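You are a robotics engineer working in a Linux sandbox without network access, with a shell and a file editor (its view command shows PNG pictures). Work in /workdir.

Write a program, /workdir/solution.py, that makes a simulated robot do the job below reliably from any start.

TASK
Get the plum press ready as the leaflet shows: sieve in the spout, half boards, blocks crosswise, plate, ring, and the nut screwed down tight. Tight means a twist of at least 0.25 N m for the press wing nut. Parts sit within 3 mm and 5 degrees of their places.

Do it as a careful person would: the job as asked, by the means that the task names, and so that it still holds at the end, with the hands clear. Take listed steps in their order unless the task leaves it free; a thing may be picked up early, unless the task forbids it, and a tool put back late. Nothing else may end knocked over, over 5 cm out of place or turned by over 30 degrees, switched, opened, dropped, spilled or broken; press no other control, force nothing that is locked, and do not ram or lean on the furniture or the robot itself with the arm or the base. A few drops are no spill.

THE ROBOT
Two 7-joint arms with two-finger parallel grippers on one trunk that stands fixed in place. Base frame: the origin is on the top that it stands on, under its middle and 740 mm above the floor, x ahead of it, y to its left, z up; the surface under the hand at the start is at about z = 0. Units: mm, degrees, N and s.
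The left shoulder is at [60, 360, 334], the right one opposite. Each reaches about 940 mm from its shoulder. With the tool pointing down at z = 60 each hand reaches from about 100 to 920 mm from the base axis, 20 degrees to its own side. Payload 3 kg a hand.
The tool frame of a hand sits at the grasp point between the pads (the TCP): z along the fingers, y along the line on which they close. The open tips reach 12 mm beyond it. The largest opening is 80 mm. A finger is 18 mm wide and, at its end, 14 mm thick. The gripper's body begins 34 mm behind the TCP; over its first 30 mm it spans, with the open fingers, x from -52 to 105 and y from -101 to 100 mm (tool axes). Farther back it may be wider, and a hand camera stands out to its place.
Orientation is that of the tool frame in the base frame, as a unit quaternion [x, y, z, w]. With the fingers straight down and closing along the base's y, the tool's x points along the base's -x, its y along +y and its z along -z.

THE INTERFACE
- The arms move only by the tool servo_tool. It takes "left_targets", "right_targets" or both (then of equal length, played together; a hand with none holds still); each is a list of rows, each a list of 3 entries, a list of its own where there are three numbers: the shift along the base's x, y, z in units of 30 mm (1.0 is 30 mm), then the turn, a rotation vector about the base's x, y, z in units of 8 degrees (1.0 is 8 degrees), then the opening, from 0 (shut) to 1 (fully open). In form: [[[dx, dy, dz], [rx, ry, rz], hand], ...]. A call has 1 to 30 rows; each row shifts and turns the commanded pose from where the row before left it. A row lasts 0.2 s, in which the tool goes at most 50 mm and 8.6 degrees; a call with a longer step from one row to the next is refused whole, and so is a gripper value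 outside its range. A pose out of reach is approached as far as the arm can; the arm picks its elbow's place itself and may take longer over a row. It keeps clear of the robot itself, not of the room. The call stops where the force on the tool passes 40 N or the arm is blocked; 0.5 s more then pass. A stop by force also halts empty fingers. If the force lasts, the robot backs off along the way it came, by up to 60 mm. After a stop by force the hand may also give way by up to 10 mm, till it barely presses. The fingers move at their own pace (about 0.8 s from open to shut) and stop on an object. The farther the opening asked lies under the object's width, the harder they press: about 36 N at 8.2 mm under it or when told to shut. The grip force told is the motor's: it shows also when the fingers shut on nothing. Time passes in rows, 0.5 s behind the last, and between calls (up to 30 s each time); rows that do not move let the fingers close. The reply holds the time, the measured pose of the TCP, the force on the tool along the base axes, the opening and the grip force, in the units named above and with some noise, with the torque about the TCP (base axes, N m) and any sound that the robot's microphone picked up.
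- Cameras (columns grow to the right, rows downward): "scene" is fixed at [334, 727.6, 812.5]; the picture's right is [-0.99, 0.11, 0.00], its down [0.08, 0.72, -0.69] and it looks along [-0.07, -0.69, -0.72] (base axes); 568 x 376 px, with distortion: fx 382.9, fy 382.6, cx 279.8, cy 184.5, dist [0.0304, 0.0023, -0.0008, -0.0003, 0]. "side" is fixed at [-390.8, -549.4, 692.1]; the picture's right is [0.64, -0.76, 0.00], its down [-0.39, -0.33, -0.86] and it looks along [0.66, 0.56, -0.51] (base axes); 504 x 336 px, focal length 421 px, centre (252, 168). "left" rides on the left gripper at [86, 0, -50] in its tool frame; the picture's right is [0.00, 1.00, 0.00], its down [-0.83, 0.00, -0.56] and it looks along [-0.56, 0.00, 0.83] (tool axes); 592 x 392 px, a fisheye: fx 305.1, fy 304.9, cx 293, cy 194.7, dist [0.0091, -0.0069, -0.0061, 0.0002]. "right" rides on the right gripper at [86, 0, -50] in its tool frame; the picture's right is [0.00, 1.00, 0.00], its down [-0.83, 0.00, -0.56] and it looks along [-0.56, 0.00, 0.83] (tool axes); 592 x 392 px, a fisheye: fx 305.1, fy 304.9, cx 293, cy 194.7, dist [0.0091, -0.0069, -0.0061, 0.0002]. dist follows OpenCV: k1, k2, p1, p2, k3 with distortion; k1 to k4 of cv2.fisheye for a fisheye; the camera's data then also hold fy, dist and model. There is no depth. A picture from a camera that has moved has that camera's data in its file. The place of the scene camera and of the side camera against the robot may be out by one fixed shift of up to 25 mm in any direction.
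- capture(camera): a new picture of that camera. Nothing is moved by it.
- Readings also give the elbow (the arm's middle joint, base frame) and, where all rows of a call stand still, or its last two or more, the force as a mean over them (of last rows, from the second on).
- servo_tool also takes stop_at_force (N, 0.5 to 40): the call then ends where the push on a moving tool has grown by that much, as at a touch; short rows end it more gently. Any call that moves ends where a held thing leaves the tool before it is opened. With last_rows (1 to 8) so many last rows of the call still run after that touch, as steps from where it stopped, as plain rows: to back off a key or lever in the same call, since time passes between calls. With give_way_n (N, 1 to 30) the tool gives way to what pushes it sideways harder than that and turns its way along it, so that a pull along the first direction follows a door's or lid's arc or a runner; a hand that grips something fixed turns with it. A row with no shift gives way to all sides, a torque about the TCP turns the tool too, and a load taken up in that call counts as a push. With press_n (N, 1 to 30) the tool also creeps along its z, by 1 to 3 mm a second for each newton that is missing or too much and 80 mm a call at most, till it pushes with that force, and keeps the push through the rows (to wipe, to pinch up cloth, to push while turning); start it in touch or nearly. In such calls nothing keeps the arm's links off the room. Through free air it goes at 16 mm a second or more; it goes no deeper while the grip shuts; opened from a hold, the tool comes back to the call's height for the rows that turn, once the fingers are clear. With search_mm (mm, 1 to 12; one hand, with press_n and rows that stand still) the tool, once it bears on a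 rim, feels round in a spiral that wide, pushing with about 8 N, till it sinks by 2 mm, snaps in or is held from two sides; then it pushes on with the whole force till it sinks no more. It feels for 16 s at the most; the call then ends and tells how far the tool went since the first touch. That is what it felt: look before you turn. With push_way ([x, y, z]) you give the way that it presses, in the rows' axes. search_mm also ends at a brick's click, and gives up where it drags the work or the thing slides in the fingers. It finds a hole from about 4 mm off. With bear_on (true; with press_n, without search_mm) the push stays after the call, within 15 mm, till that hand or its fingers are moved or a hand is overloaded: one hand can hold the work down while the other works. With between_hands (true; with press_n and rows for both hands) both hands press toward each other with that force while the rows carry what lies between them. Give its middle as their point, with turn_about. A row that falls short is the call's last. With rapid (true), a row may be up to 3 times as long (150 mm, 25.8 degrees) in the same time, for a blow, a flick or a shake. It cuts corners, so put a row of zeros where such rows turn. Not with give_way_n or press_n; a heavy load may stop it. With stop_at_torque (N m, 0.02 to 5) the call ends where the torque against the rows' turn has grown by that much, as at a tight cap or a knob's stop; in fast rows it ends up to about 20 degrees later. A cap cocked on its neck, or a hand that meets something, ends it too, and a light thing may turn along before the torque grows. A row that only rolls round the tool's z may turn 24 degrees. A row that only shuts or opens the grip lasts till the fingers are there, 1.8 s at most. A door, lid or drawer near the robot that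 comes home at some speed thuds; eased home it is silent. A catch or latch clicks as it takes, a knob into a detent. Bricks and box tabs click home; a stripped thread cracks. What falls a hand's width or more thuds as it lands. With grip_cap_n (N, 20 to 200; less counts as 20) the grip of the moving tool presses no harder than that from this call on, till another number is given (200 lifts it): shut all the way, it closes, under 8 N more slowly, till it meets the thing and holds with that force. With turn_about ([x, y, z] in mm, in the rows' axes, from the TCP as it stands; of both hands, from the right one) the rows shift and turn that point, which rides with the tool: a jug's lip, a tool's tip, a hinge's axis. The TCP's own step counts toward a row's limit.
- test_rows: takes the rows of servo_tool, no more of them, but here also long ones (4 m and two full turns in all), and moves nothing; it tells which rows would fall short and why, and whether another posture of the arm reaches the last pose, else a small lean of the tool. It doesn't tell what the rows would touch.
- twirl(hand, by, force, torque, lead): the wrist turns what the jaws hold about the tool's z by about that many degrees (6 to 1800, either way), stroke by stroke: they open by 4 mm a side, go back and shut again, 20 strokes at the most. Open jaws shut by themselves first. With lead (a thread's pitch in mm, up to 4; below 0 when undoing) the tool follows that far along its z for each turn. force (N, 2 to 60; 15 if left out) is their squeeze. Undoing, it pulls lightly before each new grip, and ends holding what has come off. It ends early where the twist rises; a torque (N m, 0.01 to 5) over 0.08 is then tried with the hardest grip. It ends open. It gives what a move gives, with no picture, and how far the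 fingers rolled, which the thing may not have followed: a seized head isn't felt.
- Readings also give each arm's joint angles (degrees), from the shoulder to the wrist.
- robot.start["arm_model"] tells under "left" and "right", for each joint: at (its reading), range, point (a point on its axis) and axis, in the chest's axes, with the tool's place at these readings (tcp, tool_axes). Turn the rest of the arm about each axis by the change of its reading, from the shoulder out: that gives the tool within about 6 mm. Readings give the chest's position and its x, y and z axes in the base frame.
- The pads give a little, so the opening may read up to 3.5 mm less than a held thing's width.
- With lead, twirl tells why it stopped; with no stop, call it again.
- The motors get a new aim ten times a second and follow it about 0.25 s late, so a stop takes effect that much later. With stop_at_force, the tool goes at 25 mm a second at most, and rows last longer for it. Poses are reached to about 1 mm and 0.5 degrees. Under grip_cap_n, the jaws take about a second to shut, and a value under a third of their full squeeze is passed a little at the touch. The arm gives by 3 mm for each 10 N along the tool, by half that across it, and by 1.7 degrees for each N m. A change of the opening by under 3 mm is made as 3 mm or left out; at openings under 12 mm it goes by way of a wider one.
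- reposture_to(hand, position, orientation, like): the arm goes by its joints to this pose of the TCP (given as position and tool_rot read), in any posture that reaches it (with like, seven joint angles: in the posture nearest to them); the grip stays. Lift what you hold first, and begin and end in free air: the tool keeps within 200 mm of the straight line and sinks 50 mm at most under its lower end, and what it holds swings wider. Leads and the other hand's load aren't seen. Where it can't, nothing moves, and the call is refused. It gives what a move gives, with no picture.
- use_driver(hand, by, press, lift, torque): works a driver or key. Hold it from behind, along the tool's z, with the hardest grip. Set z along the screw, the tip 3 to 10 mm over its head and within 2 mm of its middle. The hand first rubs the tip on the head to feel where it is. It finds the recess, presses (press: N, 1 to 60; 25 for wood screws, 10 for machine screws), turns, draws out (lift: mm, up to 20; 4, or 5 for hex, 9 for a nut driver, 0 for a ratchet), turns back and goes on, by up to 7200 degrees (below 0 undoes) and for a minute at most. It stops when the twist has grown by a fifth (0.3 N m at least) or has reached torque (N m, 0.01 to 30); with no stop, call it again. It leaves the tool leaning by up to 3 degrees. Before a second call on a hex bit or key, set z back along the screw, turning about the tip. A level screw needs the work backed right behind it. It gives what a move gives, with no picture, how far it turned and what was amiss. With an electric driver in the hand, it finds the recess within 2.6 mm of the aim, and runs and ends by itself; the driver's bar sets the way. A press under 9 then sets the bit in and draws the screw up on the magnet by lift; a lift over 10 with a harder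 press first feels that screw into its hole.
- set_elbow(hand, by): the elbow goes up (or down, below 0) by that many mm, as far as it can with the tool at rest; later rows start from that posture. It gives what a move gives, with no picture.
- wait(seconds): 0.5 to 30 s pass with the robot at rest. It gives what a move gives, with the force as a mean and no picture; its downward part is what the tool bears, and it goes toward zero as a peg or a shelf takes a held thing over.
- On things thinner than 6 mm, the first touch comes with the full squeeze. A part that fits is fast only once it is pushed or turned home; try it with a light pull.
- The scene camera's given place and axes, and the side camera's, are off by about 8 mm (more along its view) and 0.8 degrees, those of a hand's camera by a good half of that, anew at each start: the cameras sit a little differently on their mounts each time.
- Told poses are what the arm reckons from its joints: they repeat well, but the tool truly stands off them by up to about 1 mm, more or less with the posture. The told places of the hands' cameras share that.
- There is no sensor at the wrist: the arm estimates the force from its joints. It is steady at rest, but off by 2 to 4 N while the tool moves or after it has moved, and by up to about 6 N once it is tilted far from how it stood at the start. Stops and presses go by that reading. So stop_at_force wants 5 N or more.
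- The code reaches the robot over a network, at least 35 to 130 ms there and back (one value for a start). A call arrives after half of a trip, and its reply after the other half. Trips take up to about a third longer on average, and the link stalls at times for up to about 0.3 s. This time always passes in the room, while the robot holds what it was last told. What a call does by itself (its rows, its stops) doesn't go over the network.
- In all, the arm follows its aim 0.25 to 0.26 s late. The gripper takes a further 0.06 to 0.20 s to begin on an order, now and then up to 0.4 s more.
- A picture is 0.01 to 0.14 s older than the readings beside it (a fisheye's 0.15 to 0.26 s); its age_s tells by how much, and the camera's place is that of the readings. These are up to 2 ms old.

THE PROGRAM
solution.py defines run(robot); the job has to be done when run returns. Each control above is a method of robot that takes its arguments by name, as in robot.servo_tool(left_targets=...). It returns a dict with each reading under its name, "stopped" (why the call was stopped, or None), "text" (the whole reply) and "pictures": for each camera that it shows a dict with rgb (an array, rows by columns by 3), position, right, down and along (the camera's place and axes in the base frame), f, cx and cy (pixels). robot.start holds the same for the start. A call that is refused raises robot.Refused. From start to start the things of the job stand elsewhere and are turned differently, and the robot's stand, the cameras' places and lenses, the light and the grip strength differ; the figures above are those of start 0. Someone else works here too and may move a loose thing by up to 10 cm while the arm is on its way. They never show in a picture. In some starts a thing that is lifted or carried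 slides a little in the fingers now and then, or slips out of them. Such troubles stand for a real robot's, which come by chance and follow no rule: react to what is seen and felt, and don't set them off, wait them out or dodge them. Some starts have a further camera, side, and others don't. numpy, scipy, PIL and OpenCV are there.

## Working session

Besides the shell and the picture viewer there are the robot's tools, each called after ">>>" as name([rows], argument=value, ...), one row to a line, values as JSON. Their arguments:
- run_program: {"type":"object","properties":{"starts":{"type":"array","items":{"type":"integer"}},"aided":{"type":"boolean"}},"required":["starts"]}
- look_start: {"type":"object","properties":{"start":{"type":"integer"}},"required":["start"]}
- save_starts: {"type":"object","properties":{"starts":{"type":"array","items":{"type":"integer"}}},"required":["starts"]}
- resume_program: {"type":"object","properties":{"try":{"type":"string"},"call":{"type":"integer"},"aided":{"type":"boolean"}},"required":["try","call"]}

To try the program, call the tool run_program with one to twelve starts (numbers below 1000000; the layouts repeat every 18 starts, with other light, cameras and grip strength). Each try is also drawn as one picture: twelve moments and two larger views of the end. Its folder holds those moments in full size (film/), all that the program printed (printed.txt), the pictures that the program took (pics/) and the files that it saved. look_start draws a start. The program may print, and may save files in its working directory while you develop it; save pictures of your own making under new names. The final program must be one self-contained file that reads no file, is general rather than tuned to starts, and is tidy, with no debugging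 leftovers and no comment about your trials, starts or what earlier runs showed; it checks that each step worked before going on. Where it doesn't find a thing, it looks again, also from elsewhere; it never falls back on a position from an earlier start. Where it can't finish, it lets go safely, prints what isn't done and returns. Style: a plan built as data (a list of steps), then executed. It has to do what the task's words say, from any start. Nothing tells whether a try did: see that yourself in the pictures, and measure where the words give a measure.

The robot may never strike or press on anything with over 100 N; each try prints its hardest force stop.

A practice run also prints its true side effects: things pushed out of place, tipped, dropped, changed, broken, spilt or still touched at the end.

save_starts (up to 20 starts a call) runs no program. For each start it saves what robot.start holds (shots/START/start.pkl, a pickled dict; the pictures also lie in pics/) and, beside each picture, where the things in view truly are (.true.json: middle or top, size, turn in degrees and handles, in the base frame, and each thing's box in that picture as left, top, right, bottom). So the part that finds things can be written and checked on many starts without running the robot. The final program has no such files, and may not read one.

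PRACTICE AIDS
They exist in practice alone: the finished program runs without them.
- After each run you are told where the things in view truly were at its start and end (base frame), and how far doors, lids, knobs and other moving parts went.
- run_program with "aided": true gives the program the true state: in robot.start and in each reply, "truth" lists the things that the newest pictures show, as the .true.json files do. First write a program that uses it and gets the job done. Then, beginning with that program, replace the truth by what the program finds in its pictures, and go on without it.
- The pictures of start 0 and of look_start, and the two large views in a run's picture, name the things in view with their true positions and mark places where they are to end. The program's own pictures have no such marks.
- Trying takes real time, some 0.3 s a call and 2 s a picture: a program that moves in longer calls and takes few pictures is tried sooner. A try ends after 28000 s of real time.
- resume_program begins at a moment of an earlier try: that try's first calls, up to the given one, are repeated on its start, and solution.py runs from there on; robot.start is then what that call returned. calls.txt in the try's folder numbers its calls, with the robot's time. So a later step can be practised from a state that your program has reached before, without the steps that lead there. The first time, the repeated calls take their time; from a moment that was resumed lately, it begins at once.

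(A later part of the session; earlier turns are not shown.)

```bash
cd /workdir && cat dev/debug.py dev/build.py dev/resume.py dev/ed.py dev/dry.py dev/pic.py; ls runs; ls runs/012*/ | head -30
```

```text
# ======== development logging
import time as _time, pickle as _pickle, traceback as _tb
np.set_printoptions(precision=1, suppress=True, linewidth=200)
_LOG = []; _J = []; _N = [0]; _ST = []
def _say(*a):
    t = _J[0].arms[0].readings['t'] if _J else 0
    _LOG.append(f'[{_N[0]} {t:.0f}] ' + ' '.join(str(x) for x in a))
    open('debug.txt', 'w').write('\n'.join(_LOG) + '\n')
def _six(a, b): return np.r_[between(a, b)]
def _wrap(cls, name, show):
    f = getattr(cls, name)
    def g(*a, **k):
        r = f(*a, **k); show(r, *a, **k); return r
    setattr(cls, name, g)
_settle = settle
def settle(views, body, slack, sweep, hiders=(), about=None, calibrate=False):
    p0 = body.pose; f = _settle(views, body, slack, sweep, hiders, about, calibrate)
    nm = body.kind.name if hasattr(body, 'kind') else 'press' if body.shape is PRESS else 'leaflet'
    if slack[0] != 8:
        _say('   fit', nm, 'in hand' if about is not None else '', f'{f:.2f}', 'moved', _six(p0, body.pose), 'at', body.pose[:3, 3], np.r_[between(np.eye(4), views[0].mount)] if calibrate else '', 'pic', getattr(views[0], 'n', 0))
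        _ST.append((getattr(views[0], 'n', 0), nm, p0, body.pose, f, views[0].mount.copy()))
    return f
def _lk(r, arm): r.n = _N[0]; _PIC.append((_N[0], arm.name, arm.width))
_PIC = []
_wrap(Arm, 'look', _lk)
_wrap(Arm, 'travel', lambda r, arm, goal, *a: _say('  travel', arm.name, arm.polar(goal).round(), 'err', _six(goal, arm.pose), 'q', arm.reading('joint angles').round()))
_wrap(Arm, 'slide', lambda r, arm, goal, *a, **k: (k or r) and _say('  slide', arm.name, 'err', _six(goal, arm.pose), 'F', arm.reading('wrist_force'), 'w', arm.width, r))
_sj = Arm.set_jaws
def _sj2(arm, o):
    c = o != arm.asked; _sj(arm, o)
    if c: _say('  jaws', round(o, 1), '->', arm.width, 'F', arm.reading('wrist_force'))
Arm.set_jaws = _sj2
_wrap(Arm, 'reaches', lambda r, arm, *a: r or _say('  NOT REACHED', _LAST[0]['text'].split('(')[-1][:80]))
_wrap(Job, '__init__', lambda r, job, *a: _J.append(job))
_eo = error_of
def error_of(part, goal):
    r = _eo(part, goal); _say('  ERROR', part.kind.name, np.round(r, 1), _six(goal, part.pose)[:3]); return r
_LAST = [None]; _TR = []
_wrap(Job, 'reach', lambda r, job, arm, tool, o=None: r and _say('  REACH', arm.name, arm.polar(tool).round(), 'opening', o))
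def _survey(job, step):
    arm = job.active; middle = put(job.press.pose, 200 * UP)
    for h in (70, 0, -70):
        try: job.look_at(arm, middle, 260, bearing(middle - arm.shoulder) + h, 34 if h else 10)
        except Setback: pass
    raise _Quit()
class _Quit(Exception): pass
if not hasattr(Job, 'survey'): Job.survey = _survey
class _Robot:
    def __init__(s, r): s.r = r
    def __getattr__(s, n):
        f = getattr(s.r, n)
        if n in ('start', 'Refused'): return f
        def g(**k):
            _N[0] += 1; r = _LAST[0] = f(**k)
            if n == 'capture' and r.get('truth'): _TR.append((_N[0], r['truth']))
            if r.get('sound') or 'sound' in r.get('text', '') or 'hear' in r.get('text', ''): _say('  SOUND', [l for l in r['text'].split('\n') if 'sound' in l or 'hear' in l])
            if n == 'twirl': _say('  twirl', k, {x: r[x] for x in r if x in ('stopped', 'fingers rolled', 'strokes') or x.startswith(k['hand']) and x.split('_')[1] in ('position', 'torque', 'width', 'wrist')}, r['text'][:300].split('\n')[0])
            if r.get('stopped'): _say('  STOPPED', n, r['stopped'])
            return r
        return g
def _state(job):
    return dict(press=job.press.pose, leaflet=job.leaflet and job.leaflet.pose, mounts=[a.mount for a in job.arms], active=job.active.name, asked=[a.asked for a in job.arms],
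                loose=[(p.kind.name, p.pose) for p in job.loose], done=[(s.title, p and (p.kind.name, p.pose)) for s, p in job.done.items()], loads=[a.load and (a.load.kind.name, a.load.pose, a.load_width) for a in job.arms], lost=[a.lost and (a.lost.kind.name, a.lost.pose) for a in job.arms])
_STATES = []
def _mark(name):
    f = getattr(Job, name)
    def g(job, step):
        if job.press: _STATES.append((_N[0], step.title, _state(job)))
        _say('STEP', step.title)
        try: return f(job, step)
        except Exception as e: _say('SETBACK', repr(e)); raise
    setattr(Job, name, g)
for _n in {s.action for s in PLAN}: _mark(_n)
class _Resumed:
    def __init__(s, r): s.r = r; s.start = dict(r.start, arm_model=ARM_MODEL)
    def __getattr__(s, n): return getattr(s.r, n)
_run = run
RESUME = EXPERIMENT = None
def run(robot):
    global PLAN
    if RESUME:
        n, title, s = _pickle.loads(RESUME); _N[0] = n
        full = PLAN
        if EXPERIMENT: Job.experiment = EXPERIMENT; PLAN = [Step('experiment', 'experiment')] + PLAN[:getattr(EXPERIMENT, 'then', 0)]; _mark('experiment')
        def init(r, job, *a):
            part = lambda e: e and Part(KINDS[e[0]].shape, e[1], KINDS[e[0]])
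            job.press = Body(PRESS, s['press']); job.leaflet = Body(LEAFLET, s['leaflet'])
            for a, m, o, l, x in zip(job.arms, s['mounts'], s['asked'], s.get('loads', (None, None)), s.get('lost', (None, None))): a.mount[:] = m; a.asked = o; a.load = part(l); a.load_width = l[2] if l else 0; a.lost = part(x)
            job.active = [a for a in job.arms if a.name == s['active']][0]
            job.loose = [part(e) for e in s['loose']]
            job.done = {x: part(e) for x, e in zip(full, [None] + s['placed'])} if 'placed' in s else {[x for x in full if x.title == t][0]: part(e) for t, e in s['done']}
        _wrap(Job, '__init__', init)
        robot = _Resumed(robot)
    try: _run(_Robot(robot))
    except _Quit: print('quit')
    finally: _say('END cpu', round(_time.process_time())); _pickle.dump((_ST, _STATES, _PIC, _TR), open('debug.pkl', 'wb'))
import glob,sys
out=sys.argv[1] if len(sys.argv)>1 else '/workdir/dev/sol.py'
open(out,'w').write(''.join(open(f).read() for f in sorted(glob.glob('/workdir/src/*.py'))+sys.argv[2:]))
# usage: resume.py run call [experiment.py] : builds solution.py that resumes from the last step mark at or before that call; prints the call to resume from
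import sys,pickle,subprocess
run,call=sys.argv[1],int(sys.argv[2])
D=pickle.load(open(f'/workdir/runs/{run}/debug.pkl','rb'))
e=[x for x in D[1] if x[0]<=call][-1]
m=pickle.load(open('/workdir/shots/0/start.pkl','rb'))['arm_model']
open('/workdir/tmp/resume.py','w').write(f'\nARM_MODEL = {m!r}\nRESUME = {pickle.dumps(e)!r}\n')
subprocess.run(['python','/workdir/dev/build.py','/workdir/solution.py','/workdir/dev/debug.py','/workdir/tmp/resume.py']+sys.argv[3:])
print(e[0],e[1])
A,B,C,D,E,G='src/a_geometry.py','src/b_shapes.py','src/c_vision.py','src/d_motion.py','src/e_task.py','dev/debug.py'
def sub(path, old, new):
    s=open(path).read(); assert s.count(old)==1,(path,old,s.count(old)); open(path,'w').write(s.replace(old,new))
def cut(path, a, b, new):
    s=open(path).read(); assert s.count(a)==1,(a,s.count(a)); i=s.index(a); j=s.index(b,i); open(path,'w').write(s[:i]+new+s[j:])
import sys,time,pickle; sys.path.insert(0,'/workdir/dev')
import sol; from sol import *
np.set_printoptions(precision=1,suppress=True,linewidth=200)
class Fake:
    class Refused(Exception): pass
    def __init__(s,k):
        s.start=pickle.load(open(f'/workdir/shots/{k}/start.pkl','rb')); s.now=dict(s.start,stopped=None); s.t=0; s.ww=1
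    def wait(s,seconds): s.t+=seconds; return s.now
    def test_rows(s,**k): return {'text':'ok'}
    def servo_tool(s,**k):
        for h in ('left','right'):
            for d,r,o in k.get(h+'_targets',[]):
                assert norm(np.array(d))*30<=50 and norm(np.array(r))*8<=8.6,(d,r)
                s.now[h+'_position']=np.array(s.now[h+'_position'])+np.array(d)*30
                s.now[h+'_tool_rot']=(Rotation.from_rotvec(np.array(r)*8,degrees=True)*Rotation.from_quat(s.now[h+'_tool_rot'])).as_quat()
                s.now[h+'_width']=o*80 if o else max(s.ww-1,0); s.t+=.2
        s.t+=.5
        return s.now
sol.settle=lambda *a,**k:1.0
Arm.look=lambda s:None
def world(k):
    W=pickle.load(open('/workdir/tmp/worlds.pkl','rb'))[k]
    r=Fake(k); J=Job(r); J.press=Body(PRESS,W[0]); J.leaflet=Body(LEAFLET,W[1]); J.loose=[Part(KINDS[n].shape,p,KINDS[n]) for n,p in W[2]]
    J.park(J.arms[0]); J.park(J.arms[1]); J.active=J.arms[1]
    return r,J
def play(r,J,steps,tries=6):
    out=[]; oa=Job.reach; ol=Job.let_go
    def ap(job,arm,tool,o=None):
        if o is not None: r.ww=o-ROOM_TO_TAKE
        ok=oa(job,arm,tool,o); t=arm.polar(tool)
        if ok and o is not None: out.append(f"{'DRAG' if o==80 else round(r.ww)}:{arm.name[0]} r{t[0]:.0f} h{t[3]:.0f} t{t[4]:.0f}")
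        return ok
    def lg(job,arm): t=arm.polar(arm.pose); out[-1]+=f">h{t[3]:.0f} t{t[4]:.0f}"; return ol(job,arm)
    Job.reach=ap; Job.let_go=lg; ok=True
    for st in steps:
        if st.action=='tighten': continue
        for _ in range(tries):
            try: J.done[st]=getattr(J,st.action)(st); break
            except Setback as e:
                if 'had to be drawn' not in str(e): out.append('!!'+str(e).replace(' has to be taken another way','').replace('the ',''))
        else: ok=False; break
    Job.reach=oa; Job.let_go=ol
    return ok,out
def main(k):
    r,J=world(k); t0=time.time(); ok,out=play(r,J,PLAN[1:])
    short=' '.join(x.split(':')[0]+x.split(':')[1][0] if ':' in x else x for x in out)
    print(k,'OK' if ok else 'FAIL',round(r.t),round(time.time()-t0),' | '.join(out) if len(sys.argv)==2 else short,flush=True)
if __name__=="__main__":
    for k in sys.argv[1:]: main(int(k))
# usage: pic.py run out cols scale n1 n2 ... : montage of the looks with my call numbers, fits drawn in
import sys,glob,pickle; sys.path.insert(0,'/workdir/dev')
from sol import *
import json
def load(run):
    D=pickle.load(open(f'/workdir/runs/{run}/debug.pkl','rb'))
    fs=[f for f in sorted(glob.glob(f'/workdir/runs/{run}/pics/*.png'),key=lambda f:int(f.split('/')[-1].split('_')[0])) if '/000_' not in f]
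    fs=fs[len(fs)-len(D[2]):]
    return D,{n:(f,h,w) for f,(n,h,w) in zip(fs,D[2])}
def view(entry,mount):
    f,h,w=entry; j=json.load(open(f[:-3]+'json')); j=j.get('camera',j); j['rgb']=cv2.imread(f)[...,::-1].copy(); return View(j,mount.copy(),w),j['rgb']
def draw(im,v,body,col,sc):
    i=body.shape.visible(put(inv(body.pose),v.eye))
    for x,y in (v.project(put(body.pose,body.shape.points[i]))+.5)*sc-.5: cv2.circle(im,(int(round(x)),int(round(y))),1 if sc>1.4 else 0,col,-1)
def mont(ims,cols,out):
    while len(ims)%cols: ims.append(ims[0]*0)
    cv2.imwrite(out,np.vstack([np.hstack(ims[r:r+cols]) for r in range(0,len(ims),cols)]))
if __name__=='__main__':
    run,out,cols,sc=sys.argv[1],sys.argv[2],int(sys.argv[3]),float(sys.argv[4]); D,P=load(run); ims=[]
    for n in map(int,sys.argv[5:]):
        n=min(P,key=lambda m:abs(m-n)); fits=[s for s in D[0] if s[0]==n and s[1] in KINDS]
        im=cv2.resize(cv2.imread(P[n][0]),None,fx=sc,fy=sc,interpolation=cv2.INTER_CUBIC)
        if fits:
            s=max(fits,key=lambda s:s[4]); v,_=view(P[n],s[5]); draw(im,v,Body(KINDS[s[1]].shape,s[3]),(0,255,0),sc)
        cv2.putText(im,f'{n} {P[n][1]}',(3,14),0,.5,(0,255,255),1); ims.append(im)
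    mont(ims,cols,out)
002_start6
003_start0
004_start0
005_start0
006_start0
007_start0
008_start0
008_start1
009_start0
009_start1
009_start2
009_start3
009_start4
009_start5
009_start6
009_start7
009_start8
010_start10
010_start11
010_start12
010_start13
010_start14
010_start15
010_start16
010_start17
010_start9
011_start0
011_start2
011_start3
012_start0
012_start1
012_start2
012_start3
012_start4
012_start7
013_start0
014_start0
015_start0
016_start0
017_start0
018_start7
runs/012_start0/:
calls.txt
debug.pkl
debug.txt
film
film.png
pics
printed.txt
solution.py

runs/012_start1/:
calls.txt
debug.pkl
debug.txt
film
film.png
pics
printed.txt
solution.py

runs/012_start2/:
calls.txt
debug.pkl
debug.txt
film
film.png
pics
printed.txt
solution.py
```

```bash
cd /workdir && python dev/build.py && python dev/build.py solution.py dev/debug.py && python -c "import ast;ast.parse(open('solution.py').read())"
```

```text
(no output)
```

>>> run_program(starts=[5,6,8,9,10,11,12,13,14], aided=true)

```text
start 5: the program ran to its end; ended at 956 s after 615 calls; force stops 0; side effects: none; picture: runs/019_start5/film.png
truly, at the start (base frame, mm): half board middle [178.0, -127.0, 14.0], turned -89.0 degrees; half board middle [312.0, -180.0, 14.0], turned -87.0 degrees; notched block middle [214.0, 93.0, 11.0], turned -10.0 degrees; notched block middle [203.0, 166.0, 11.0], turned -18.0 degrees; notched block middle [207.0, 259.0, 11.0], turned -22.0 degrees; notched block middle [394.0, 114.0, 11.0], turned 14.0 degrees; notched block middle [355.0, 213.0, 11.0], turned -4.0 degrees; notched block middle [368.0, 322.0, 11.0], turned 18.0 degrees; pressure plate middle [222.0, -374.0, 11.0], turned -109.0 degrees; thrust ring middle [369.0, -309.0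, 5.0], turned -72.0 degrees; juice sieve middle [394.0, -200.0, 15.0], turned -103.0 degrees; press wing nut middle [479.0, -135.0, 12.0], turned -89.0 degrees; press leaflet middle [645.0, 360.0, 133.0], turned -104.0 degrees
truly, at the end (base frame, mm): half board middle [319.0, 1.0, 178.0], turned 90.0 degrees; half board middle [382.0, 0.0, 178.0], turned -90.0 degrees; notched block middle [351.0, 33.0, 223.0], turned 180.0 degrees; notched block middle [350.0, -32.0, 223.0], turned 0.0 degrees; notched block middle [382.0, 0.0, 206.0], turned -90.0 degrees; notched block middle [319.0, 0.0, 206.0], turned -90.0 degrees; notched block middle [350.0, 32.0, 189.0], turned 0.0 degrees; notched block middle [350.0, -32.0, 189.0], turned 0.0 degrees; pressure plate middle [350.0, 0.0, 244.0], turned -49.0 degrees; thrust ring middle [350.0, 0.0, 259.0], turned -28.0 degrees; juice sieve middle [233.0, 0.0, 99.0], turned 47.0 degrees; press wing nut middle [350.0, 0.0, 275.0], turned -50.0 degrees; enamel beaker middle [233.0, 0.0, 26.0], turned -90.0 degrees
far half board: the board has to be taken another way
far half board: the board did not go in
near half board: the board has to be taken another way
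near half board: the board has shifted
layer 2, block 2: the block has slid in the fingers
layer 2, block 2: the block has to be taken another way
nut screwed down tight: the nut is not to be seen on the spindle
nut screwed down tight: the nut is not to be seen on the spindle
nut screwed down tight: the nut is not to be seen on the spindle
nut screwed down tight: the nut is not to be seen on the spindle
nut screwed down tight: the nut is not to be seen on the spindle
nut screwed down tight: the nut is not to be seen on the spindle
nut screwed down tight: the nut is not to be seen on the spindle
nut screwed down tight: the nut is not to be seen on the spindle
nut screwed down tight: the nut is not to be seen on the spindle
nut screwed down tight: the nut is not to be seen on the spindle
nut screwed down tight: the nut is not to be seen on the spindle
nut screwed down tight: the nut is not to be seen on the spindle
Not done: nut screwed down tight; hands clear

start 6: the program ran to its end; ended at 827 s after 499 calls; force stops 0; side effects: none; picture: runs/019_start6/film.png
truly, at the start (base frame, mm): half board middle [216.0, 2.0, 14.0], turned -99.0 degrees; half board middle [336.0, -24.0, 14.0], turned -63.0 degrees; notched block middle [221.0, 306.0, 11.0], turned 10.0 degrees; notched block middle [239.0, 380.0, 11.0], turned -5.0 degrees; notched block middle [281.0, 500.0, 11.0], turned -33.0 degrees; notched block middle [411.0, 325.0, 11.0], turned -23.0 degrees; notched block middle [397.0, 400.0, 11.0], turned -6.0 degrees; notched block middle [410.0, 474.0, 11.0], turned 6.0 degrees; pressure plate middle [131.0, -160.0, 11.0], turned -118.0 degrees; thrust ring middle [258.0, -179.0, 5.0], turned -94.0 degrees; juice sieve middle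 [330.0, -165.0, 15.0], turned -98.0 degrees; press wing nut middle [451.0, -45.0, 12.0], turned -77.0 degrees; press leaflet middle [634.0, 327.0, 133.0], turned -75.0 degrees
truly, at the end (base frame, mm): half board middle [381.0, 149.0, 178.0], turned -90.0 degrees; half board middle [319.0, 150.0, 178.0], turned 91.0 degrees; notched block middle [351.0, 182.0, 223.0], turned 0.0 degrees; notched block middle [350.0, 182.0, 189.0], turned 0.0 degrees; notched block middle [318.0, 150.0, 206.0], turned -90.0 degrees; notched block middle [350.0, 118.0, 223.0], turned 0.0 degrees; notched block middle [349.0, 117.0, 189.0], turned 0.0 degrees; notched block middle [382.0, 149.0, 206.0], turned -90.0 degrees; pressure plate middle [349.0, 150.0, 244.0], turned -61.0 degrees; thrust ring middle [350.0, 150.0, 259.0], turned -79.0 degrees; juice sieve middle [233.0, 150.0, 99.0], turned 53.0 degrees; press wing nut middle [350.0, 150.0, 275.0], turned -143.0 degrees
layer 1, block 2: the block was not caught
layer 3, block 1: the block had to be drawn into the open
layer 3, block 2: the block had to be drawn into the open
plate: the plate slipped out of the hand
plate: the plate slipped out of the hand
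The press is ready.

start 8: the program ran to its end; ended at 789 s after 500 calls; force stops 0; side effects: none; picture: runs/019_start8/film.png
truly, at the start (base frame, mm): half board middle [198.0, -227.0, 14.0], turned -98.0 degrees; half board middle [304.0, -229.0, 14.0], turned -117.0 degrees; notched block middle [219.0, 60.0, 11.0], turned -26.0 degrees; notched block middle [172.0, 184.0, 11.0], turned -11.0 degrees; notched block middle [269.0, 278.0, 11.0], turned -19.0 degrees; notched block middle [404.0, 76.0, 11.0], turned 24.0 degrees; notched block middle [318.0, 173.0, 11.0], turned 14.0 degrees; notched block middle [421.0, 274.0, 11.0], turned 4.0 degrees; pressure plate middle [231.0, -380.0, 11.0], turned -80.0 degrees; thrust ring middle [414.0, -246.0, 5.0], turned -99.0 degrees; juice sieve middle [551.0, -332.0, 15.0], turned -79.0 degrees; press wing nut middle [495.0, -246.0, 12.0], turned -91.0 degrees; press leaflet middle [618.0, 265.0, 133.0], turned -81.0 degrees
truly, at the end (base frame, mm): half board middle [318.0, -50.0, 178.0], turned 89.0 degrees; half board middle [381.0, -50.0, 178.0], turned -90.0 degrees; notched block middle [350.0, -18.0, 223.0], turned -180.0 degrees; notched block middle [350.0, -82.0, 223.0], turned 0.0 degrees; notched block middle [319.0, -50.0, 206.0], turned -90.0 degrees; notched block middle [350.0, -18.0, 189.0], turned 0.0 degrees; notched block middle [350.0, -82.0, 189.0], turned 0.0 degrees; notched block middle [382.0, -50.0, 206.0], turned -90.0 degrees; pressure plate middle [350.0, -51.0, 244.0], turned -17.0 degrees; thrust ring middle [351.0, -50.0, 259.0], turned -24.0 degrees; juice sieve middle [233.0, -50.0, 99.0], turned 116.0 degrees; press wing nut middle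 [350.0, -50.0, 276.0], turned -26.0 degrees; enamel beaker middle [233.0, -50.0, 26.0], turned -90.0 degrees; press leaflet middle [618.0, 265.0, 133.0], turned -81.0 degrees
near half board: the board is not where it was
near half board: the board has to be taken another way
nut screwed down tight: the nut is not to be seen on the spindle
nut screwed down tight: the nut is not to be seen on the spindle
nut screwed down tight: the nut is not to be seen on the spindle
nut screwed down tight: the nut is not to be seen on the spindle
nut screwed down tight: the nut is not to be seen on the spindle
nut screwed down tight: the nut is not to be seen on the spindle
nut screwed down tight: the nut is not to be seen on the spindle
nut screwed down tight: the nut is not to be seen on the spindle
nut screwed down tight: the nut is not to be seen on the spindle
nut screwed down tight: the nut is not to be seen on the spindle
nut screwed down tight: the nut is not to be seen on the spindle
nut screwed down tight: the nut is not to be seen on the spindle
Not done: nut screwed down tight; hands clear

start 9: the program ran to its end; ended at 733 s after 491 calls; force stops 0; side effects: none; picture: runs/019_start9/film.png
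truly, at the start (base frame, mm): half board middle [127.0, -208.0, 14.0], turned -118.0 degrees; half board middle [247.0, -169.0, 14.0], turned -84.0 degrees; notched block middle [235.0, 113.0, 11.0], turned -9.0 degrees; notched block middle [194.0, 203.0, 11.0], turned 1.0 degrees; notched block middle [249.0, 260.0, 11.0], turned 18.0 degrees; notched block middle [360.0, 116.0, 11.0], turned 15.0 degrees; notched block middle [372.0, 192.0, 11.0], turned -12.0 degrees; notched block middle [395.0, 279.0, 11.0], turned -25.0 degrees; pressure plate middle [274.0, -439.0, 11.0], turned -87.0 degrees; thrust ring middle [455.0, -270.0, 5.0], turned -125.0 degrees; juice sieve middle [343.0, -206.0, 15.0], turned -102.0 degrees; press wing nut middle [558.0, -172.0, 12.0], turned -86.0 degrees; press leaflet middle [640.0, 271.0, 133.0], turned -71.0 degrees
truly, at the end (base frame, mm): half board middle [381.0, -50.0, 178.0], turned -90.0 degrees; half board middle [319.0, -50.0, 178.0], turned 90.0 degrees; notched block middle [350.0, -18.0, 223.0], turned -180.0 degrees; notched block middle [383.0, -50.0, 206.0], turned -90.0 degrees; notched block middle [350.0, -19.0, 189.0], turned 0.0 degrees; notched block middle [350.0, -83.0, 223.0], turned 0.0 degrees; notched block middle [318.0, -50.0, 206.0], turned -90.0 degrees; notched block middle [350.0, -82.0, 189.0], turned 0.0 degrees; pressure plate middle [349.0, -51.0, 244.0], turned -15.0 degrees; thrust ring middle [349.0, -51.0, 259.0], turned -64.0 degrees; juice sieve middle [233.0, -49.0, 99.0], turned 108.0 degrees; press wing nut middle [350.0, -50.0, 276.0], turned -25.0 degrees; enamel beaker middle [233.0, -50.0, 26.0], turned -90.0 degrees
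near half board: the board has to be taken another way
nut screwed down tight: the nut is not to be seen on the spindle
nut screwed down tight: the nut is not to be seen on the spindle
nut screwed down tight: the nut is not to be seen on the spindle
nut screwed down tight: the nut is not to be seen on the spindle
nut screwed down tight: the nut is not to be seen on the spindle
nut screwed down tight: the nut is not to be seen on the spindle
nut screwed down tight: the nut is not to be seen on the spindle
nut screwed down tight: the nut is not to be seen on the spindle
nut screwed down tight: the nut is not to be seen on the spindle
nut screwed down tight: the nut is not to be seen on the spindle
nut screwed down tight: the nut is not to be seen on the spindle
nut screwed down tight: the nut is not to be seen on the spindle
Not done: nut screwed down tight; hands clear

start 10: the program ran to its end; ended at 813 s after 562 calls; force stops 0; side effects: none; picture: runs/019_start10/film.png
truly, at the start (base frame, mm): half board middle [183.0, -148.0, 14.0], turned -87.0 degrees; half board middle [276.0, -159.0, 14.0], turned -73.0 degrees; notched block middle [234.0, 144.0, 11.0], turned -6.0 degrees; notched block middle [243.0, 210.0, 11.0], turned -8.0 degrees; notched block middle [283.0, 342.0, 11.0], turned 15.0 degrees; notched block middle [421.0, 171.0, 11.0], turned 9.0 degrees; notched block middle [404.0, 237.0, 11.0], turned 2.0 degrees; notched block middle [414.0, 291.0, 11.0], turned 9.0 degrees; pressure plate middle [218.0, -333.0, 11.0], turned -102.0 degrees; thrust ring middle [396.0, -353.0, 5.0], turned -70.0 degrees; juice sieve middle [440.0, -207.0, 15.0], turned -81.0 degrees; press wing nut middle [563.0, -72.0, 12.0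], turned -90.0 degrees; press leaflet middle [607.0, 331.0, 133.0], turned -96.0 degrees
truly, at the end (base frame, mm): half board middle [318.0, 1.0, 178.0], turned 89.0 degrees; half board middle [382.0, 1.0, 178.0], turned -90.0 degrees; notched block middle [350.0, 32.0, 223.0], turned 180.0 degrees; notched block middle [350.0, -32.0, 223.0], turned 0.0 degrees; notched block middle [350.0, -33.0, 189.0], turned 0.0 degrees; notched block middle [317.0, 0.0, 206.0], turned -90.0 degrees; notched block middle [382.0, 0.0, 206.0], turned -90.0 degrees; notched block middle [350.0, 33.0, 189.0], turned 0.0 degrees; pressure plate middle [350.0, 0.0, 244.0], turned -58.0 degrees; thrust ring middle [350.0, 1.0, 259.0], turned -10.0 degrees; juice sieve middle [233.0, 0.0, 99.0], turned 36.0 degrees; press wing nut middle [350.0, 0.0, 276.0], turned -26.0 degrees; enamel beaker middle [233.0, 0.0, 26.0], turned -90.0 degrees; press leaflet middle [607.0, 331.0, 133.0], turned -96.0 degrees
sieve in the spout: the sieve is not where it was
far half board: the board has to be taken another way
far half board: the board slipped out of the hand
near half board: the board slipped out of the hand
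nut screwed down tight: the nut is not to be seen on the spindle
nut screwed down tight: the nut is not to be seen on the spindle
nut screwed down tight: the nut is not to be seen on the spindle
nut screwed down tight: the nut is not to be seen on the spindle
nut screwed down tight: the nut is not to be seen on the spindle
nut screwed down tight: the nut is not to be seen on the spindle
nut screwed down tight: the nut is not to be seen on the spindle
nut screwed down tight: the nut is not to be seen on the spindle
nut screwed down tight: the nut is not to be seen on the spindle
nut screwed down tight: the nut is not to be seen on the spindle
nut screwed down tight: the nut is not to be seen on the spindle
nut screwed down tight: the nut is not to be seen on the spindle
Not done: nut screwed down tight; hands clear

start 11: the program ran to its end; ended at 204 s after 192 calls; force stops 0; side effects: press sieve is still touched; picture: runs/019_start11/film.png
truly, at the start (base frame, mm): half board middle [178.0, -275.0, 14.0], turned -87.0 degrees; half board middle [455.0, -330.0, 14.0], turned -98.0 degrees; notched block middle [376.0, -27.0, 11.0], turned 10.0 degrees; notched block middle [212.0, 62.0, 11.0], turned 9.0 degrees; notched block middle [147.0, 118.0, 11.0], turned -4.0 degrees; notched block middle [404.0, 31.0, 11.0], turned -3.0 degrees; notched block middle [282.0, 113.0, 11.0], turned 2.0 degrees; notched block middle [295.0, 198.0, 11.0], turned 36.0 degrees; pressure plate middle [162.0, -485.0, 11.0], turned -74.0 degrees; thrust ring middle [318.0, -483.0, 5.0], turned -114.0 degrees; juice sieve middle [370.0, -392.0, 15.0], turned -75.0 degrees; press wing nut middle [573.0, -261.0, 12.0], turned -69.0 degrees; press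 leaflet middle [623.0, 27.0, 133.0], turned -90.0 degrees; enamel beaker middle [233.0, -150.0, 26.0], turned -90.0 degrees
truly, at the end (base frame, mm): half board middle [178.0, -275.0, 14.0], turned -87.0 degrees; half board middle [455.0, -330.0, 14.0], turned -98.0 degrees; notched block middle [376.0, -27.0, 11.0], turned 10.0 degrees; notched block middle [212.0, 62.0, 11.0], turned 9.0 degrees; notched block middle [147.0, 118.0, 11.0], turned -4.0 degrees; notched block middle [404.0, 31.0, 11.0], turned -3.0 degrees; notched block middle [282.0, 113.0, 11.0], turned 2.0 degrees; notched block middle [295.0, 198.0, 11.0], turned 36.0 degrees; pressure plate middle [162.0, -485.0, 11.0], turned -74.0 degrees; thrust ring middle [318.0, -483.0, 5.0], turned -114.0 degrees; juice sieve middle [233.0, -142.0, 130.0], turned 87.0 degrees; press wing nut middle [573.0, -261.0, 12.0], turned -69.0 degrees; enamel beaker middle [233.0, -150.0, 26.0], turned -90.0 degrees; press leaflet middle [623.0, 27.0, 133.0], turned -90.0 degrees
sieve in the spout: the sieve did not go in
sieve in the spout: the sieve did not go in
sieve in the spout: the sieve did not go in
sieve in the spout: the sieve did not go in
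sieve in the spout: the sieve did not go in
sieve in the spout: the sieve did not go in
sieve in the spout: the sieve did not go in
sieve in the spout: the sieve did not go in
sieve in the spout: the sieve did not go in
sieve in the spout: the sieve did not go in
sieve in the spout: the sieve did not go in
sieve in the spout: the sieve did not go in
Not done: sieve in the spout; far half board; near half board; layer 1, block 1; layer 1, block 2; layer 2, block 1; layer 2, block 2; layer 3, block 1; layer 3, block 2; plate; ring; nut on the spindle; nut screwed down tight; hands clear

start 12: the program ran to its end; ended at 690 s after 452 calls; force stops 0; side effects: none; picture: runs/019_start12/film.png
truly, at the start (base frame, mm): half board middle [176.0, -260.0, 14.0], turned -85.0 degrees; half board middle [296.0, -268.0, 14.0], turned -121.0 degrees; notched block middle [218.0, 69.0, 11.0], turned -14.0 degrees; notched block middle [196.0, 160.0, 11.0], turned 16.0 degrees; notched block middle [225.0, 279.0, 11.0], turned -11.0 degrees; notched block middle [467.0, 124.0, 11.0], turned -11.0 degrees; notched block middle [344.0, 96.0, 11.0], turned -31.0 degrees; notched block middle [437.0, 267.0, 11.0], turned 40.0 degrees; pressure plate middle [283.0, -444.0, 11.0], turned -89.0 degrees; thrust ring middle [479.0, -395.0, 5.0], turned -89.0 degrees; juice sieve middle [480.0, -338.0, 15.0], turned -98.0 degrees; press wing nut middle [448.0, -236.0, 12.0], turned -71.0 degrees
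truly, at the end (base frame, mm): half board middle [319.0, -50.0, 178.0], turned 90.0 degrees; half board middle [382.0, -50.0, 178.0], turned -90.0 degrees; notched block middle [361.0, -70.0, 223.0], turned 177.0 degrees; notched block middle [331.0, -36.0, 206.0], turned -93.0 degrees; notched block middle [361.0, -81.0, 189.0], turned 1.0 degrees; notched block middle [395.0, -39.0, 206.0], turned -93.0 degrees; notched block middle [365.0, -5.0, 218.0], turned -3.0 degrees; notched block middle [364.0, -7.0, 189.0], turned -2.0 degrees; pressure plate middle [283.0, -444.0, 11.0], turned -89.0 degrees; thrust ring middle [479.0, -395.0, 5.0], turned -89.0 degrees; juice sieve middle [233.0, -50.0, 99.0], turned -9.0 degrees; press wing nut middle [448.0, -236.0, 12.0], turned -71.0 degrees; enamel beaker middle [233.0, -50.0, 26.0], turned -90.0 degrees
far half board: the board slipped out of the hand
layer 1, block 2: the block slipped out of the hand
layer 3, block 2: the block slipped out of the hand
layer 3, block 2: the block has slid in the fingers
layer 3, block 2: the block met something above the table
layer 3, block 2: the block has to be taken another way
layer 3, block 2: the block lies 2.5 mm and 0.3 degrees off
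layer 3, block 2: the block has shifted
layer 3, block 2: the block had to be drawn into the open
layer 3, block 2: the block is not where it was
quit

start 13: the program ran to its end; ended at 873 s after 555 calls; force stops 0; side effects: none; picture: runs/019_start13/film.png
truly, at the start (base frame, mm): half board middle [212.0, -234.0, 14.0], turned -89.0 degrees; half board middle [359.0, -216.0, 14.0], turned -65.0 degrees; notched block middle [255.0, 56.0, 11.0], turned 39.0 degrees; notched block middle [249.0, 146.0, 11.0], turned 10.0 degrees; notched block middle [175.0, 232.0, 11.0], turned -19.0 degrees; notched block middle [401.0, 109.0, 11.0], turned -3.0 degrees; notched block middle [395.0, 192.0, 11.0], turned 7.0 degrees; notched block middle [312.0, 289.0, 11.0], turned -17.0 degrees; pressure plate middle [281.0, -403.0, 11.0], turned -114.0 degrees; thrust ring middle [404.0, -398.0, 5.0], turned -64.0 degrees; juice sieve middle [518.0, -338.0, 15.0], turned -108.0 degrees; press wing nut middle [484.0, -232.0, 12.0], turned -67.0 degrees; press leaflet middle [595.0, 218.0, 133.0], turned -94.0 degrees
truly, at the end (base frame, mm): half board middle [381.0, -50.0, 178.0], turned -89.0 degrees; half board middle [319.0, -49.0, 178.0], turned 91.0 degrees; notched block middle [350.0, -82.0, 223.0], turned 0.0 degrees; notched block middle [317.0, -50.0, 206.0], turned -90.0 degrees; notched block middle [350.0, -17.0, 189.0], turned 0.0 degrees; notched block middle [351.0, -18.0, 223.0], turned 0.0 degrees; notched block middle [382.0, -50.0, 206.0], turned -90.0 degrees; notched block middle [350.0, -82.0, 189.0], turned 0.0 degrees; pressure plate middle [349.0, -50.0, 244.0], turned -46.0 degrees; thrust ring middle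 [349.0, -50.0, 259.0], turned -64.0 degrees; juice sieve middle [233.0, -49.0, 99.0], turned 57.0 degrees; press wing nut middle [350.0, -50.0, 276.0], turned -36.0 degrees; enamel beaker middle [233.0, -50.0, 26.0], turned -90.0 degrees; press leaflet middle [595.0, 218.0, 133.0], turned -94.0 degrees
layer 1, block 2: the block slipped out of the hand
layer 3, block 1: the block had to be drawn into the open
layer 3, block 2: the block had to be drawn into the open
plate: the plate is not where it was
plate: the plate did not go in
plate: the plate did not go in
nut screwed down tight: the nut is not to be seen on the spindle
nut screwed down tight: the nut is not to be seen on the spindle
nut screwed down tight: the nut is not to be seen on the spindle
nut screwed down tight: the nut is not to be seen on the spindle
nut screwed down tight: the nut is not to be seen on the spindle
nut screwed down tight: the nut is not to be seen on the spindle
nut screwed down tight: the nut is not to be seen on the spindle
nut screwed down tight: the nut is not to be seen on the spindle
nut screwed down tight: the nut is not to be seen on the spindle
nut screwed down tight: the nut is not to be seen on the spindle
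nut screwed down tight: the nut is not to be seen on the spindle
nut screwed down tight: the nut is not to be seen on the spindle
Not done: nut screwed down tight; hands clear

start 14: the program ran to its end; ended at 944 s after 540 calls; force stops 0; side effects: none; picture: runs/019_start14/film.png
truly, at the start (base frame, mm): half board middle [248.0, -25.0, 14.0], turned -122.0 degrees; half board middle [357.0, -64.0, 14.0], turned -87.0 degrees; notched block middle [193.0, 248.0, 11.0], turned -29.0 degrees; notched block middle [277.0, 339.0, 11.0], turned -23.0 degrees; notched block middle [217.0, 416.0, 11.0], turned 0.0 degrees; notched block middle [472.0, 205.0, 11.0], turned 25.0 degrees; notched block middle [464.0, 318.0, 11.0], turned -13.0 degrees; notched block middle [377.0, 441.0, 11.0], turned -21.0 degrees; pressure plate middle [159.0, -155.0, 11.0], turned -90.0 degrees; thrust ring middle [288.0, -167.0, 5.0], turned -75.0 degrees; juice sieve middle [463.0, -26.0, 15.0], turned -79.0 degrees; press wing nut middle [471.0, 56.0, 12.0], turned -73.0 degrees; press leaflet middle [666.0, 415.0, 133.0], turned -93.0 degrees
truly, at the end (base frame, mm): half board middle [319.0, 151.0, 178.0], turned 90.0 degrees; half board middle [381.0, 150.0, 178.0], turned -90.0 degrees; notched block middle [351.0, 181.0, 223.0], turned -180.0 degrees; notched block middle [351.0, 117.0, 223.0], turned 0.0 degrees; notched block middle [350.0, 182.0, 189.0], turned 0.0 degrees; notched block middle [318.0, 150.0, 206.0], turned -90.0 degrees; notched block middle [383.0, 149.0, 206.0], turned -90.0 degrees; notched block middle [350.0, 118.0, 189.0], turned 0.0 degrees; pressure plate middle [350.0, 150.0, 244.0], turned -45.0 degrees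; thrust ring middle [349.0, 149.0, 259.0], turned -61.0 degrees; juice sieve middle [233.0, 150.0, 99.0], turned -3.0 degrees; press wing nut middle [350.0, 150.0, 276.0], turned -24.0 degrees; enamel beaker middle [233.0, 150.0, 26.0], turned -90.0 degrees
layer 2, block 2: the block has to be taken another way
layer 3, block 1: the block has to be taken another way
layer 3, block 2: the block had to be drawn into the open
layer 3, block 2: the block is not where it was
nut screwed down tight: the nut is not to be seen on the spindle
nut screwed down tight: the nut is not to be seen on the spindle
nut screwed down tight: the nut is not to be seen on the spindle
nut screwed down tight: the nut is not to be seen on the spindle
nut screwed down tight: the nut is not to be seen on the spindle
nut screwed down tight: the nut is not to be seen on the spindle
nut screwed down tight: the nut is not to be seen on the spindle
nut screwed down tight: the nut is not to be seen on the spindle
nut screwed down tight: the nut is not to be seen on the spindle
nut screwed down tight: the nut is not to be seen on the spindle
nut screwed down tight: the nut is not to be seen on the spindle
nut screwed down tight: the nut is not to be seen on the spindle
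Not done: nut screwed down tight; hands clear
```

```bash
cd /workdir; for k in 5 6 8 9 13 14; do echo == $k; grep -n "STEP nut screwed" runs/019_start$k/debug.txt | head -1; awk '/STEP nut screwed/{c++} c>=1' runs/019_start$k/debug.txt | grep -v "jaws" | head -14 | cut -c1-260; done
```

```text
== 5
445:[506 758] STEP nut screwed down tight
[506 758] STEP nut screwed down tight
[509 764]   travel right [463.  51. 336. 128.  -0.   0.] err [-0.1  1.1  0.1 -0.2  0.1  0.2] q [  80.  -16.  -27.  134.   -8.   61. -122.]
[511 765]    fit nut  0.72 moved [-0.7 -0.4  0.1  0.1  0.5  0.6] at [349.2   0.7 273.7]  pic 511
[511 765]    fit press  0.91 moved [-0.4  0.9 -0.1  0.   0.   0.2] at [350.    0.8  -0.1]  pic 511
[512 768]   slide right err [ 0.2  0.5  0.1 -0.2  0.1 -0.4] F [-0.5 -0.9  1.5] w 70.7 None
[562 900]   STOPPED servo_tool stopped in row 7 (right hand): the torque grew by the amount asked; the commanded pose is now the measured one
[564 904]   twirl {'hand': 'right', 'by': 20, 'force': 60, 'torque': 0.5, 'lead': 1.75} {'stopped': 'the twist at the wrist rose to the torque asked for', 'right_position': [349.8, 0.6, 290.2], 'right_wrist_force': [-0.8, -1.0, -0.2], 'right_torque': [-0.04, -
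[564 904]   STOPPED twirl the twist at the wrist rose to the torque asked for
[568 921]    fit nut  0.21 moved [-1.   1.9  4.1 -0.2  0.7 -0.2] at [348.7   2.5 277.3]  pic 568
[568 921] SETBACK Setback('the nut is not to be seen on the spindle')
[568 921] STEP nut screwed down tight
[570 926]   travel right [279. -14. 400.  14.  25.   0.] err [ 0.1  0.6 -0.3 -0.1  0.1 -0.1] q [ 16. -37. -22. 138. -12. 102.   2.]
[573 931]   travel left [462. -51. 339.  92.  -0.   0.] err [-0.7  0.9  0.2  0.1  0.  -0.2] q [ 41. -15.   9. 134.   3.  61.  90.]
[575 932]    fit nut  0.30 moved [ 2.5 -0.5 -0.6  0.6 -0.5 -0.4] at [351.3   2.  276.8]  pic 575
== 6
356:[435 659] STEP nut screwed down tight
[435 659] STEP nut screwed down tight
[438 664]   travel right [587.  60. 335. 120.   0.   0.] err [-0.3  0.  -0.5  0.  -0.3 -0.1] q [  18.    9.   44.  110.   -7.   64. -115.]
[440 666]    fit nut  0.72 moved [-0.6 -1.   0.2  0.1 -0.1 -0.1] at [350.4 149.7 273.7]  pic 440
[440 666]    fit press  0.86 moved [ 1.9  0.  -0.1  0.   0.   0. ] at [351.5 150.2  -0.1]  pic 440
[441 668]   slide right err [ 0.6 -0.1  0.5 -0.   0.2 -0.1] F [0.1 2.3 0.9] w 70.8 None
[491 802]   STOPPED servo_tool stopped in row 8 (right hand): the torque grew by the amount asked; the commanded pose is now the measured one
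[493 806]   twirl {'hand': 'right', 'by': 20, 'force': 60, 'torque': 0.5, 'lead': 1.75} {'stopped': 'the twist at the wrist rose to the torque asked for', 'right_position': [351.6, 149.0, 290.1], 'right_wrist_force': [-0.7, 1.4, 0.3], 'right_torque': [0.06, 0.
[493 806]   STOPPED twirl the twist at the wrist rose to the torque asked for
[497 823]    fit nut  0.73 moved [ -0.9   1.6 -10.9   0.5   0.1  -0.3] at [350.6 150.5 262.2]  pic 497
[497 823]    fit press  0.88 moved [ 1.8 -0.2  0.1  0.   0.   0. ] at [351.4 150.    0.1]  pic 497
[497 823] STEP hands clear
[499 827]   travel right [282.  17. 400. -17.  25.   0.] err [-0.4  0.2  0.4  0.2 -0.2 -0. ] q [ -1. -34.  11. 138.   9. 100.   6.]
[499 827] END cpu 122
== 8
314:[394 596] STEP nut screwed down tight
[394 596] STEP nut screwed down tight
[397 601]   travel right [425.  47. 335. 133.   0.   0.] err [ 0.9 -0.3  0.3 -0.5  0.1 -0.1] q [  42.  -21.    5.  140.    2.   61. -135.]
[399 602]    fit nut  0.74 moved [-0.8 -0.7  0.5 -0.2  0.1  0.4] at [348.5 -50.3 273.7]  pic 399
[399 602]    fit press  0.90 moved [-1.  -0.8 -0.1  0.   0.   0.1] at [348.9 -50.3  -0.1]  pic 399
[400 605]   slide right err [ 0.2 -0.3 -0.1  0.2  0.3  0. ] F [0.1 1.  0.7] w 70.8 None
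[450 742]   STOPPED servo_tool stopped in row 3 (right hand): the torque grew by the amount asked; the commanded pose is now the measured one
[452 745]   twirl {'hand': 'right', 'by': 20, 'force': 60, 'torque': 0.5, 'lead': 1.75} {'stopped': 'the twist at the wrist rose to the torque asked for', 'right_position': [348.8, -49.5, 289.7], 'right_wrist_force': [-1.3, -0.2, -1.3], 'right_torque': [0.26, 
[452 745]   STOPPED twirl the twist at the wrist rose to the torque asked for
[456 761]    fit nut  0.22 moved [-0.3 -0.3  0.5  0.5  0.3  0.6] at [348.5 -49.7 273.2]  pic 456
[456 761] SETBACK Setback('the nut is not to be seen on the spindle')
[456 761] STEP nut screwed down tight
[458 763]   travel right [425.  47. 335. 106.   0.   0.] err [-0.   0.1 -0.2  0.1  0.1 -0.1] q [  42.  -21.    4.  141.    2.   61. -108.]
[460 764]    fit nut  0.21 moved [-1.4  1.   4.2  0.2  0.6  0.4] at [347.1 -48.7 277.4]  pic 460
[460 764] SETBACK Setback('the nut is not to be seen on the spindle')
== 9
313:[385 549] STEP nut screwed down tight
[385 549] STEP nut screwed down tight
[388 554]   travel right [424.  47. 336. 133.  -0.   0.] err [-0.7  0.6  0.6  0.3  0.1 -0.1] q [  50.  -22.   -3.  141.   -1.   61. -132.]
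[390 555]    fit nut  0.68 moved [-0.5 -0.5 -0.2  0.4 -0.3 -0.1] at [349.1 -50.9 273.4]  pic 390
[390 555]    fit press  0.86 moved [ 0.7 -0.7 -0.5  0.   0.   0.1] at [349.7 -50.7  -0.5]  pic 390
[391 558]   slide right err [-0.   1.1  0.  -0.2 -0.1 -0. ] F [0.4 0.3 1.5] w 70.8 None
[441 691]   STOPPED servo_tool stopped in row 4 (right hand): the torque grew by the amount asked; the commanded pose is now the measured one
[443 694]   twirl {'hand': 'right', 'by': 20, 'force': 60, 'torque': 0.5, 'lead': 1.75} {'stopped': 'the twist at the wrist rose to the torque asked for', 'right_position': [349.2, -49.6, 289.6], 'right_wrist_force': [0.5, 0.1, -0.5], 'right_torque': [-0.08, 0
[443 694]   STOPPED twirl the twist at the wrist rose to the torque asked for
[447 710]    fit nut  0.25 moved [-0.  -0.7 -0.7  0.3 -0.2  2.7] at [349.2 -50.4 271.9]  pic 447
[447 710] SETBACK Setback('the nut is not to be seen on the spindle')
[447 710] STEP nut screwed down tight
[449 711]   travel right [424.  47. 334. 108.   0.   0.] err [ 0.2  0.1  0.6 -0.2 -0.2 -0. ] q [  42.  -22.    4.  141.    2.   61. -109.]
[451 712]    fit nut  0.21 moved [ 0.   0.1  0.1 -0.2 -0.2  0.5] at [349.3 -50.3 271.9]  pic 451
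[451 712] SETBACK Setback('the nut is not to be seen on the spindle')
== 13
386:[446 680] STEP nut screwed down tight
[446 680] STEP nut screwed down tight
[449 686]   travel right [426.  47. 335. 133.  -0.   0.] err [ 0.2 -0.2  0.2 -0.   0.1 -0.2] q [  36.  -22.   10.  140.    4.   61. -137.]
[451 687]    fit nut  0.68 moved [-0.7 -0.2  0.1  0.7  0.3 -0. ] at [348.8 -49.5 273.3]  pic 451
[451 687]    fit press  0.94 moved [-1.5  0.3 -0.5  0.   0.   0.2] at [349.7 -49.3  -0.5]  pic 451
[452 689]   slide right err [-0.2  0.3  0.4 -0.   0.1 -0.1] F [ 0.1 -0.6  1.1] w 70.8 None
[502 821]   STOPPED servo_tool stopped in row 6 (right hand): the torque grew by the amount asked; the commanded pose is now the measured one
[504 824]   twirl {'hand': 'right', 'by': 20, 'force': 60, 'torque': 0.5, 'lead': 1.75} {'stopped': 'the twist at the wrist rose to the torque asked for', 'right_position': [349.4, -49.6, 289.9], 'right_wrist_force': [-0.6, 0.3, -0.6], 'right_torque': [-0.06, 
[504 824]   STOPPED twirl the twist at the wrist rose to the torque asked for
[508 840]    fit nut  0.22 moved [-0.4  0.1  0.  -0.   0.7  1.2] at [349.  -49.5 272.9]  pic 508
[508 840] SETBACK Setback('the nut is not to be seen on the spindle')
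[508 840] STEP nut screwed down tight
[510 845]   travel right [295. -24. 400.  24.  25.   0.] err [-0.6 -0.4  0.6  0.  -0.  -0.4] q [-19. -32.   0. 137.  -8.  98. -18.]
[513 850]   travel left [502. -55. 335. 109.  -0.   0.] err [-0.2 -0.1  0.1 -0.2  0.2 -0.1] q [  7. -11.  46. 127.   9.  61. 102.]
[515 851]    fit nut  0.30 moved [ 2.  -0.  -0.   0.6 -0.2 -0.2] at [351.  -49.5 272.9]  pic 515
== 14
356:[429 725] STEP nut screwed down tight
[429 725] STEP nut screwed down tight
[431 729]   travel left [349.  39. 400. -39.  25.   0.] err [-0.6 -0.3  0.3  0.1 -0.   0.1] q [ 104.   32. -143.  132.    1.   92.  -46.]
[434 736]   travel right [587.  60. 336. 119.  -0.   0.] err [-0.1 -0.1  0.1 -0.1  0.1 -0. ] q [  37.    7.   25.  110.   -3.   64. -117.]
[436 738]    fit nut  0.73 moved [-1.3 -0.6 -0.7 -0.2  0.   0.3] at [348.6 150.  273.7]  pic 436
[436 738]    fit press  0.86 moved [-0.3 -0.7 -0.5  0.   0.   0.1] at [349.  150.1  -0.5]  pic 436
[437 740]   slide right err [ 0.  -0.1  0.2 -0.1  0.1 -0.3] F [1.  1.3 1.8] w 71.0 None
[487 889]   STOPPED servo_tool stopped in row 3 (right hand): the torque grew by the amount asked; the commanded pose is now the measured one
[489 892]   twirl {'hand': 'right', 'by': 20, 'force': 60, 'torque': 0.5, 'lead': 1.75} {'stopped': 'the twist at the wrist rose to the torque asked for', 'right_position': [348.7, 150.4, 289.9], 'right_wrist_force': [1.3, 1.0, 0.4], 'right_torque': [-0.31, 0.
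[489 892]   STOPPED twirl the twist at the wrist rose to the torque asked for
[493 908]    fit nut  0.22 moved [-0.3 -0.  -0.3  0.2  0.1  0.2] at [348.4 150.3 272.6]  pic 493
[493 908] SETBACK Setback('the nut is not to be seen on the spindle')
[493 908] STEP nut screwed down tight
[495 913]   travel right [282.  17. 400. -17.  25.   0.] err [ 0.3 -0.   0.3  0.1 -0.  -0.2] q [ -6. -35.  15. 138.  11. 101.   4.]
[498 918]   travel left [357. -36. 335. 102.  -0.   0.] err [-0.1 -0.   0.1  0.1 -0.1  0.2] q [ 141.   74. -124.  146.   53.   94.   55.]
```

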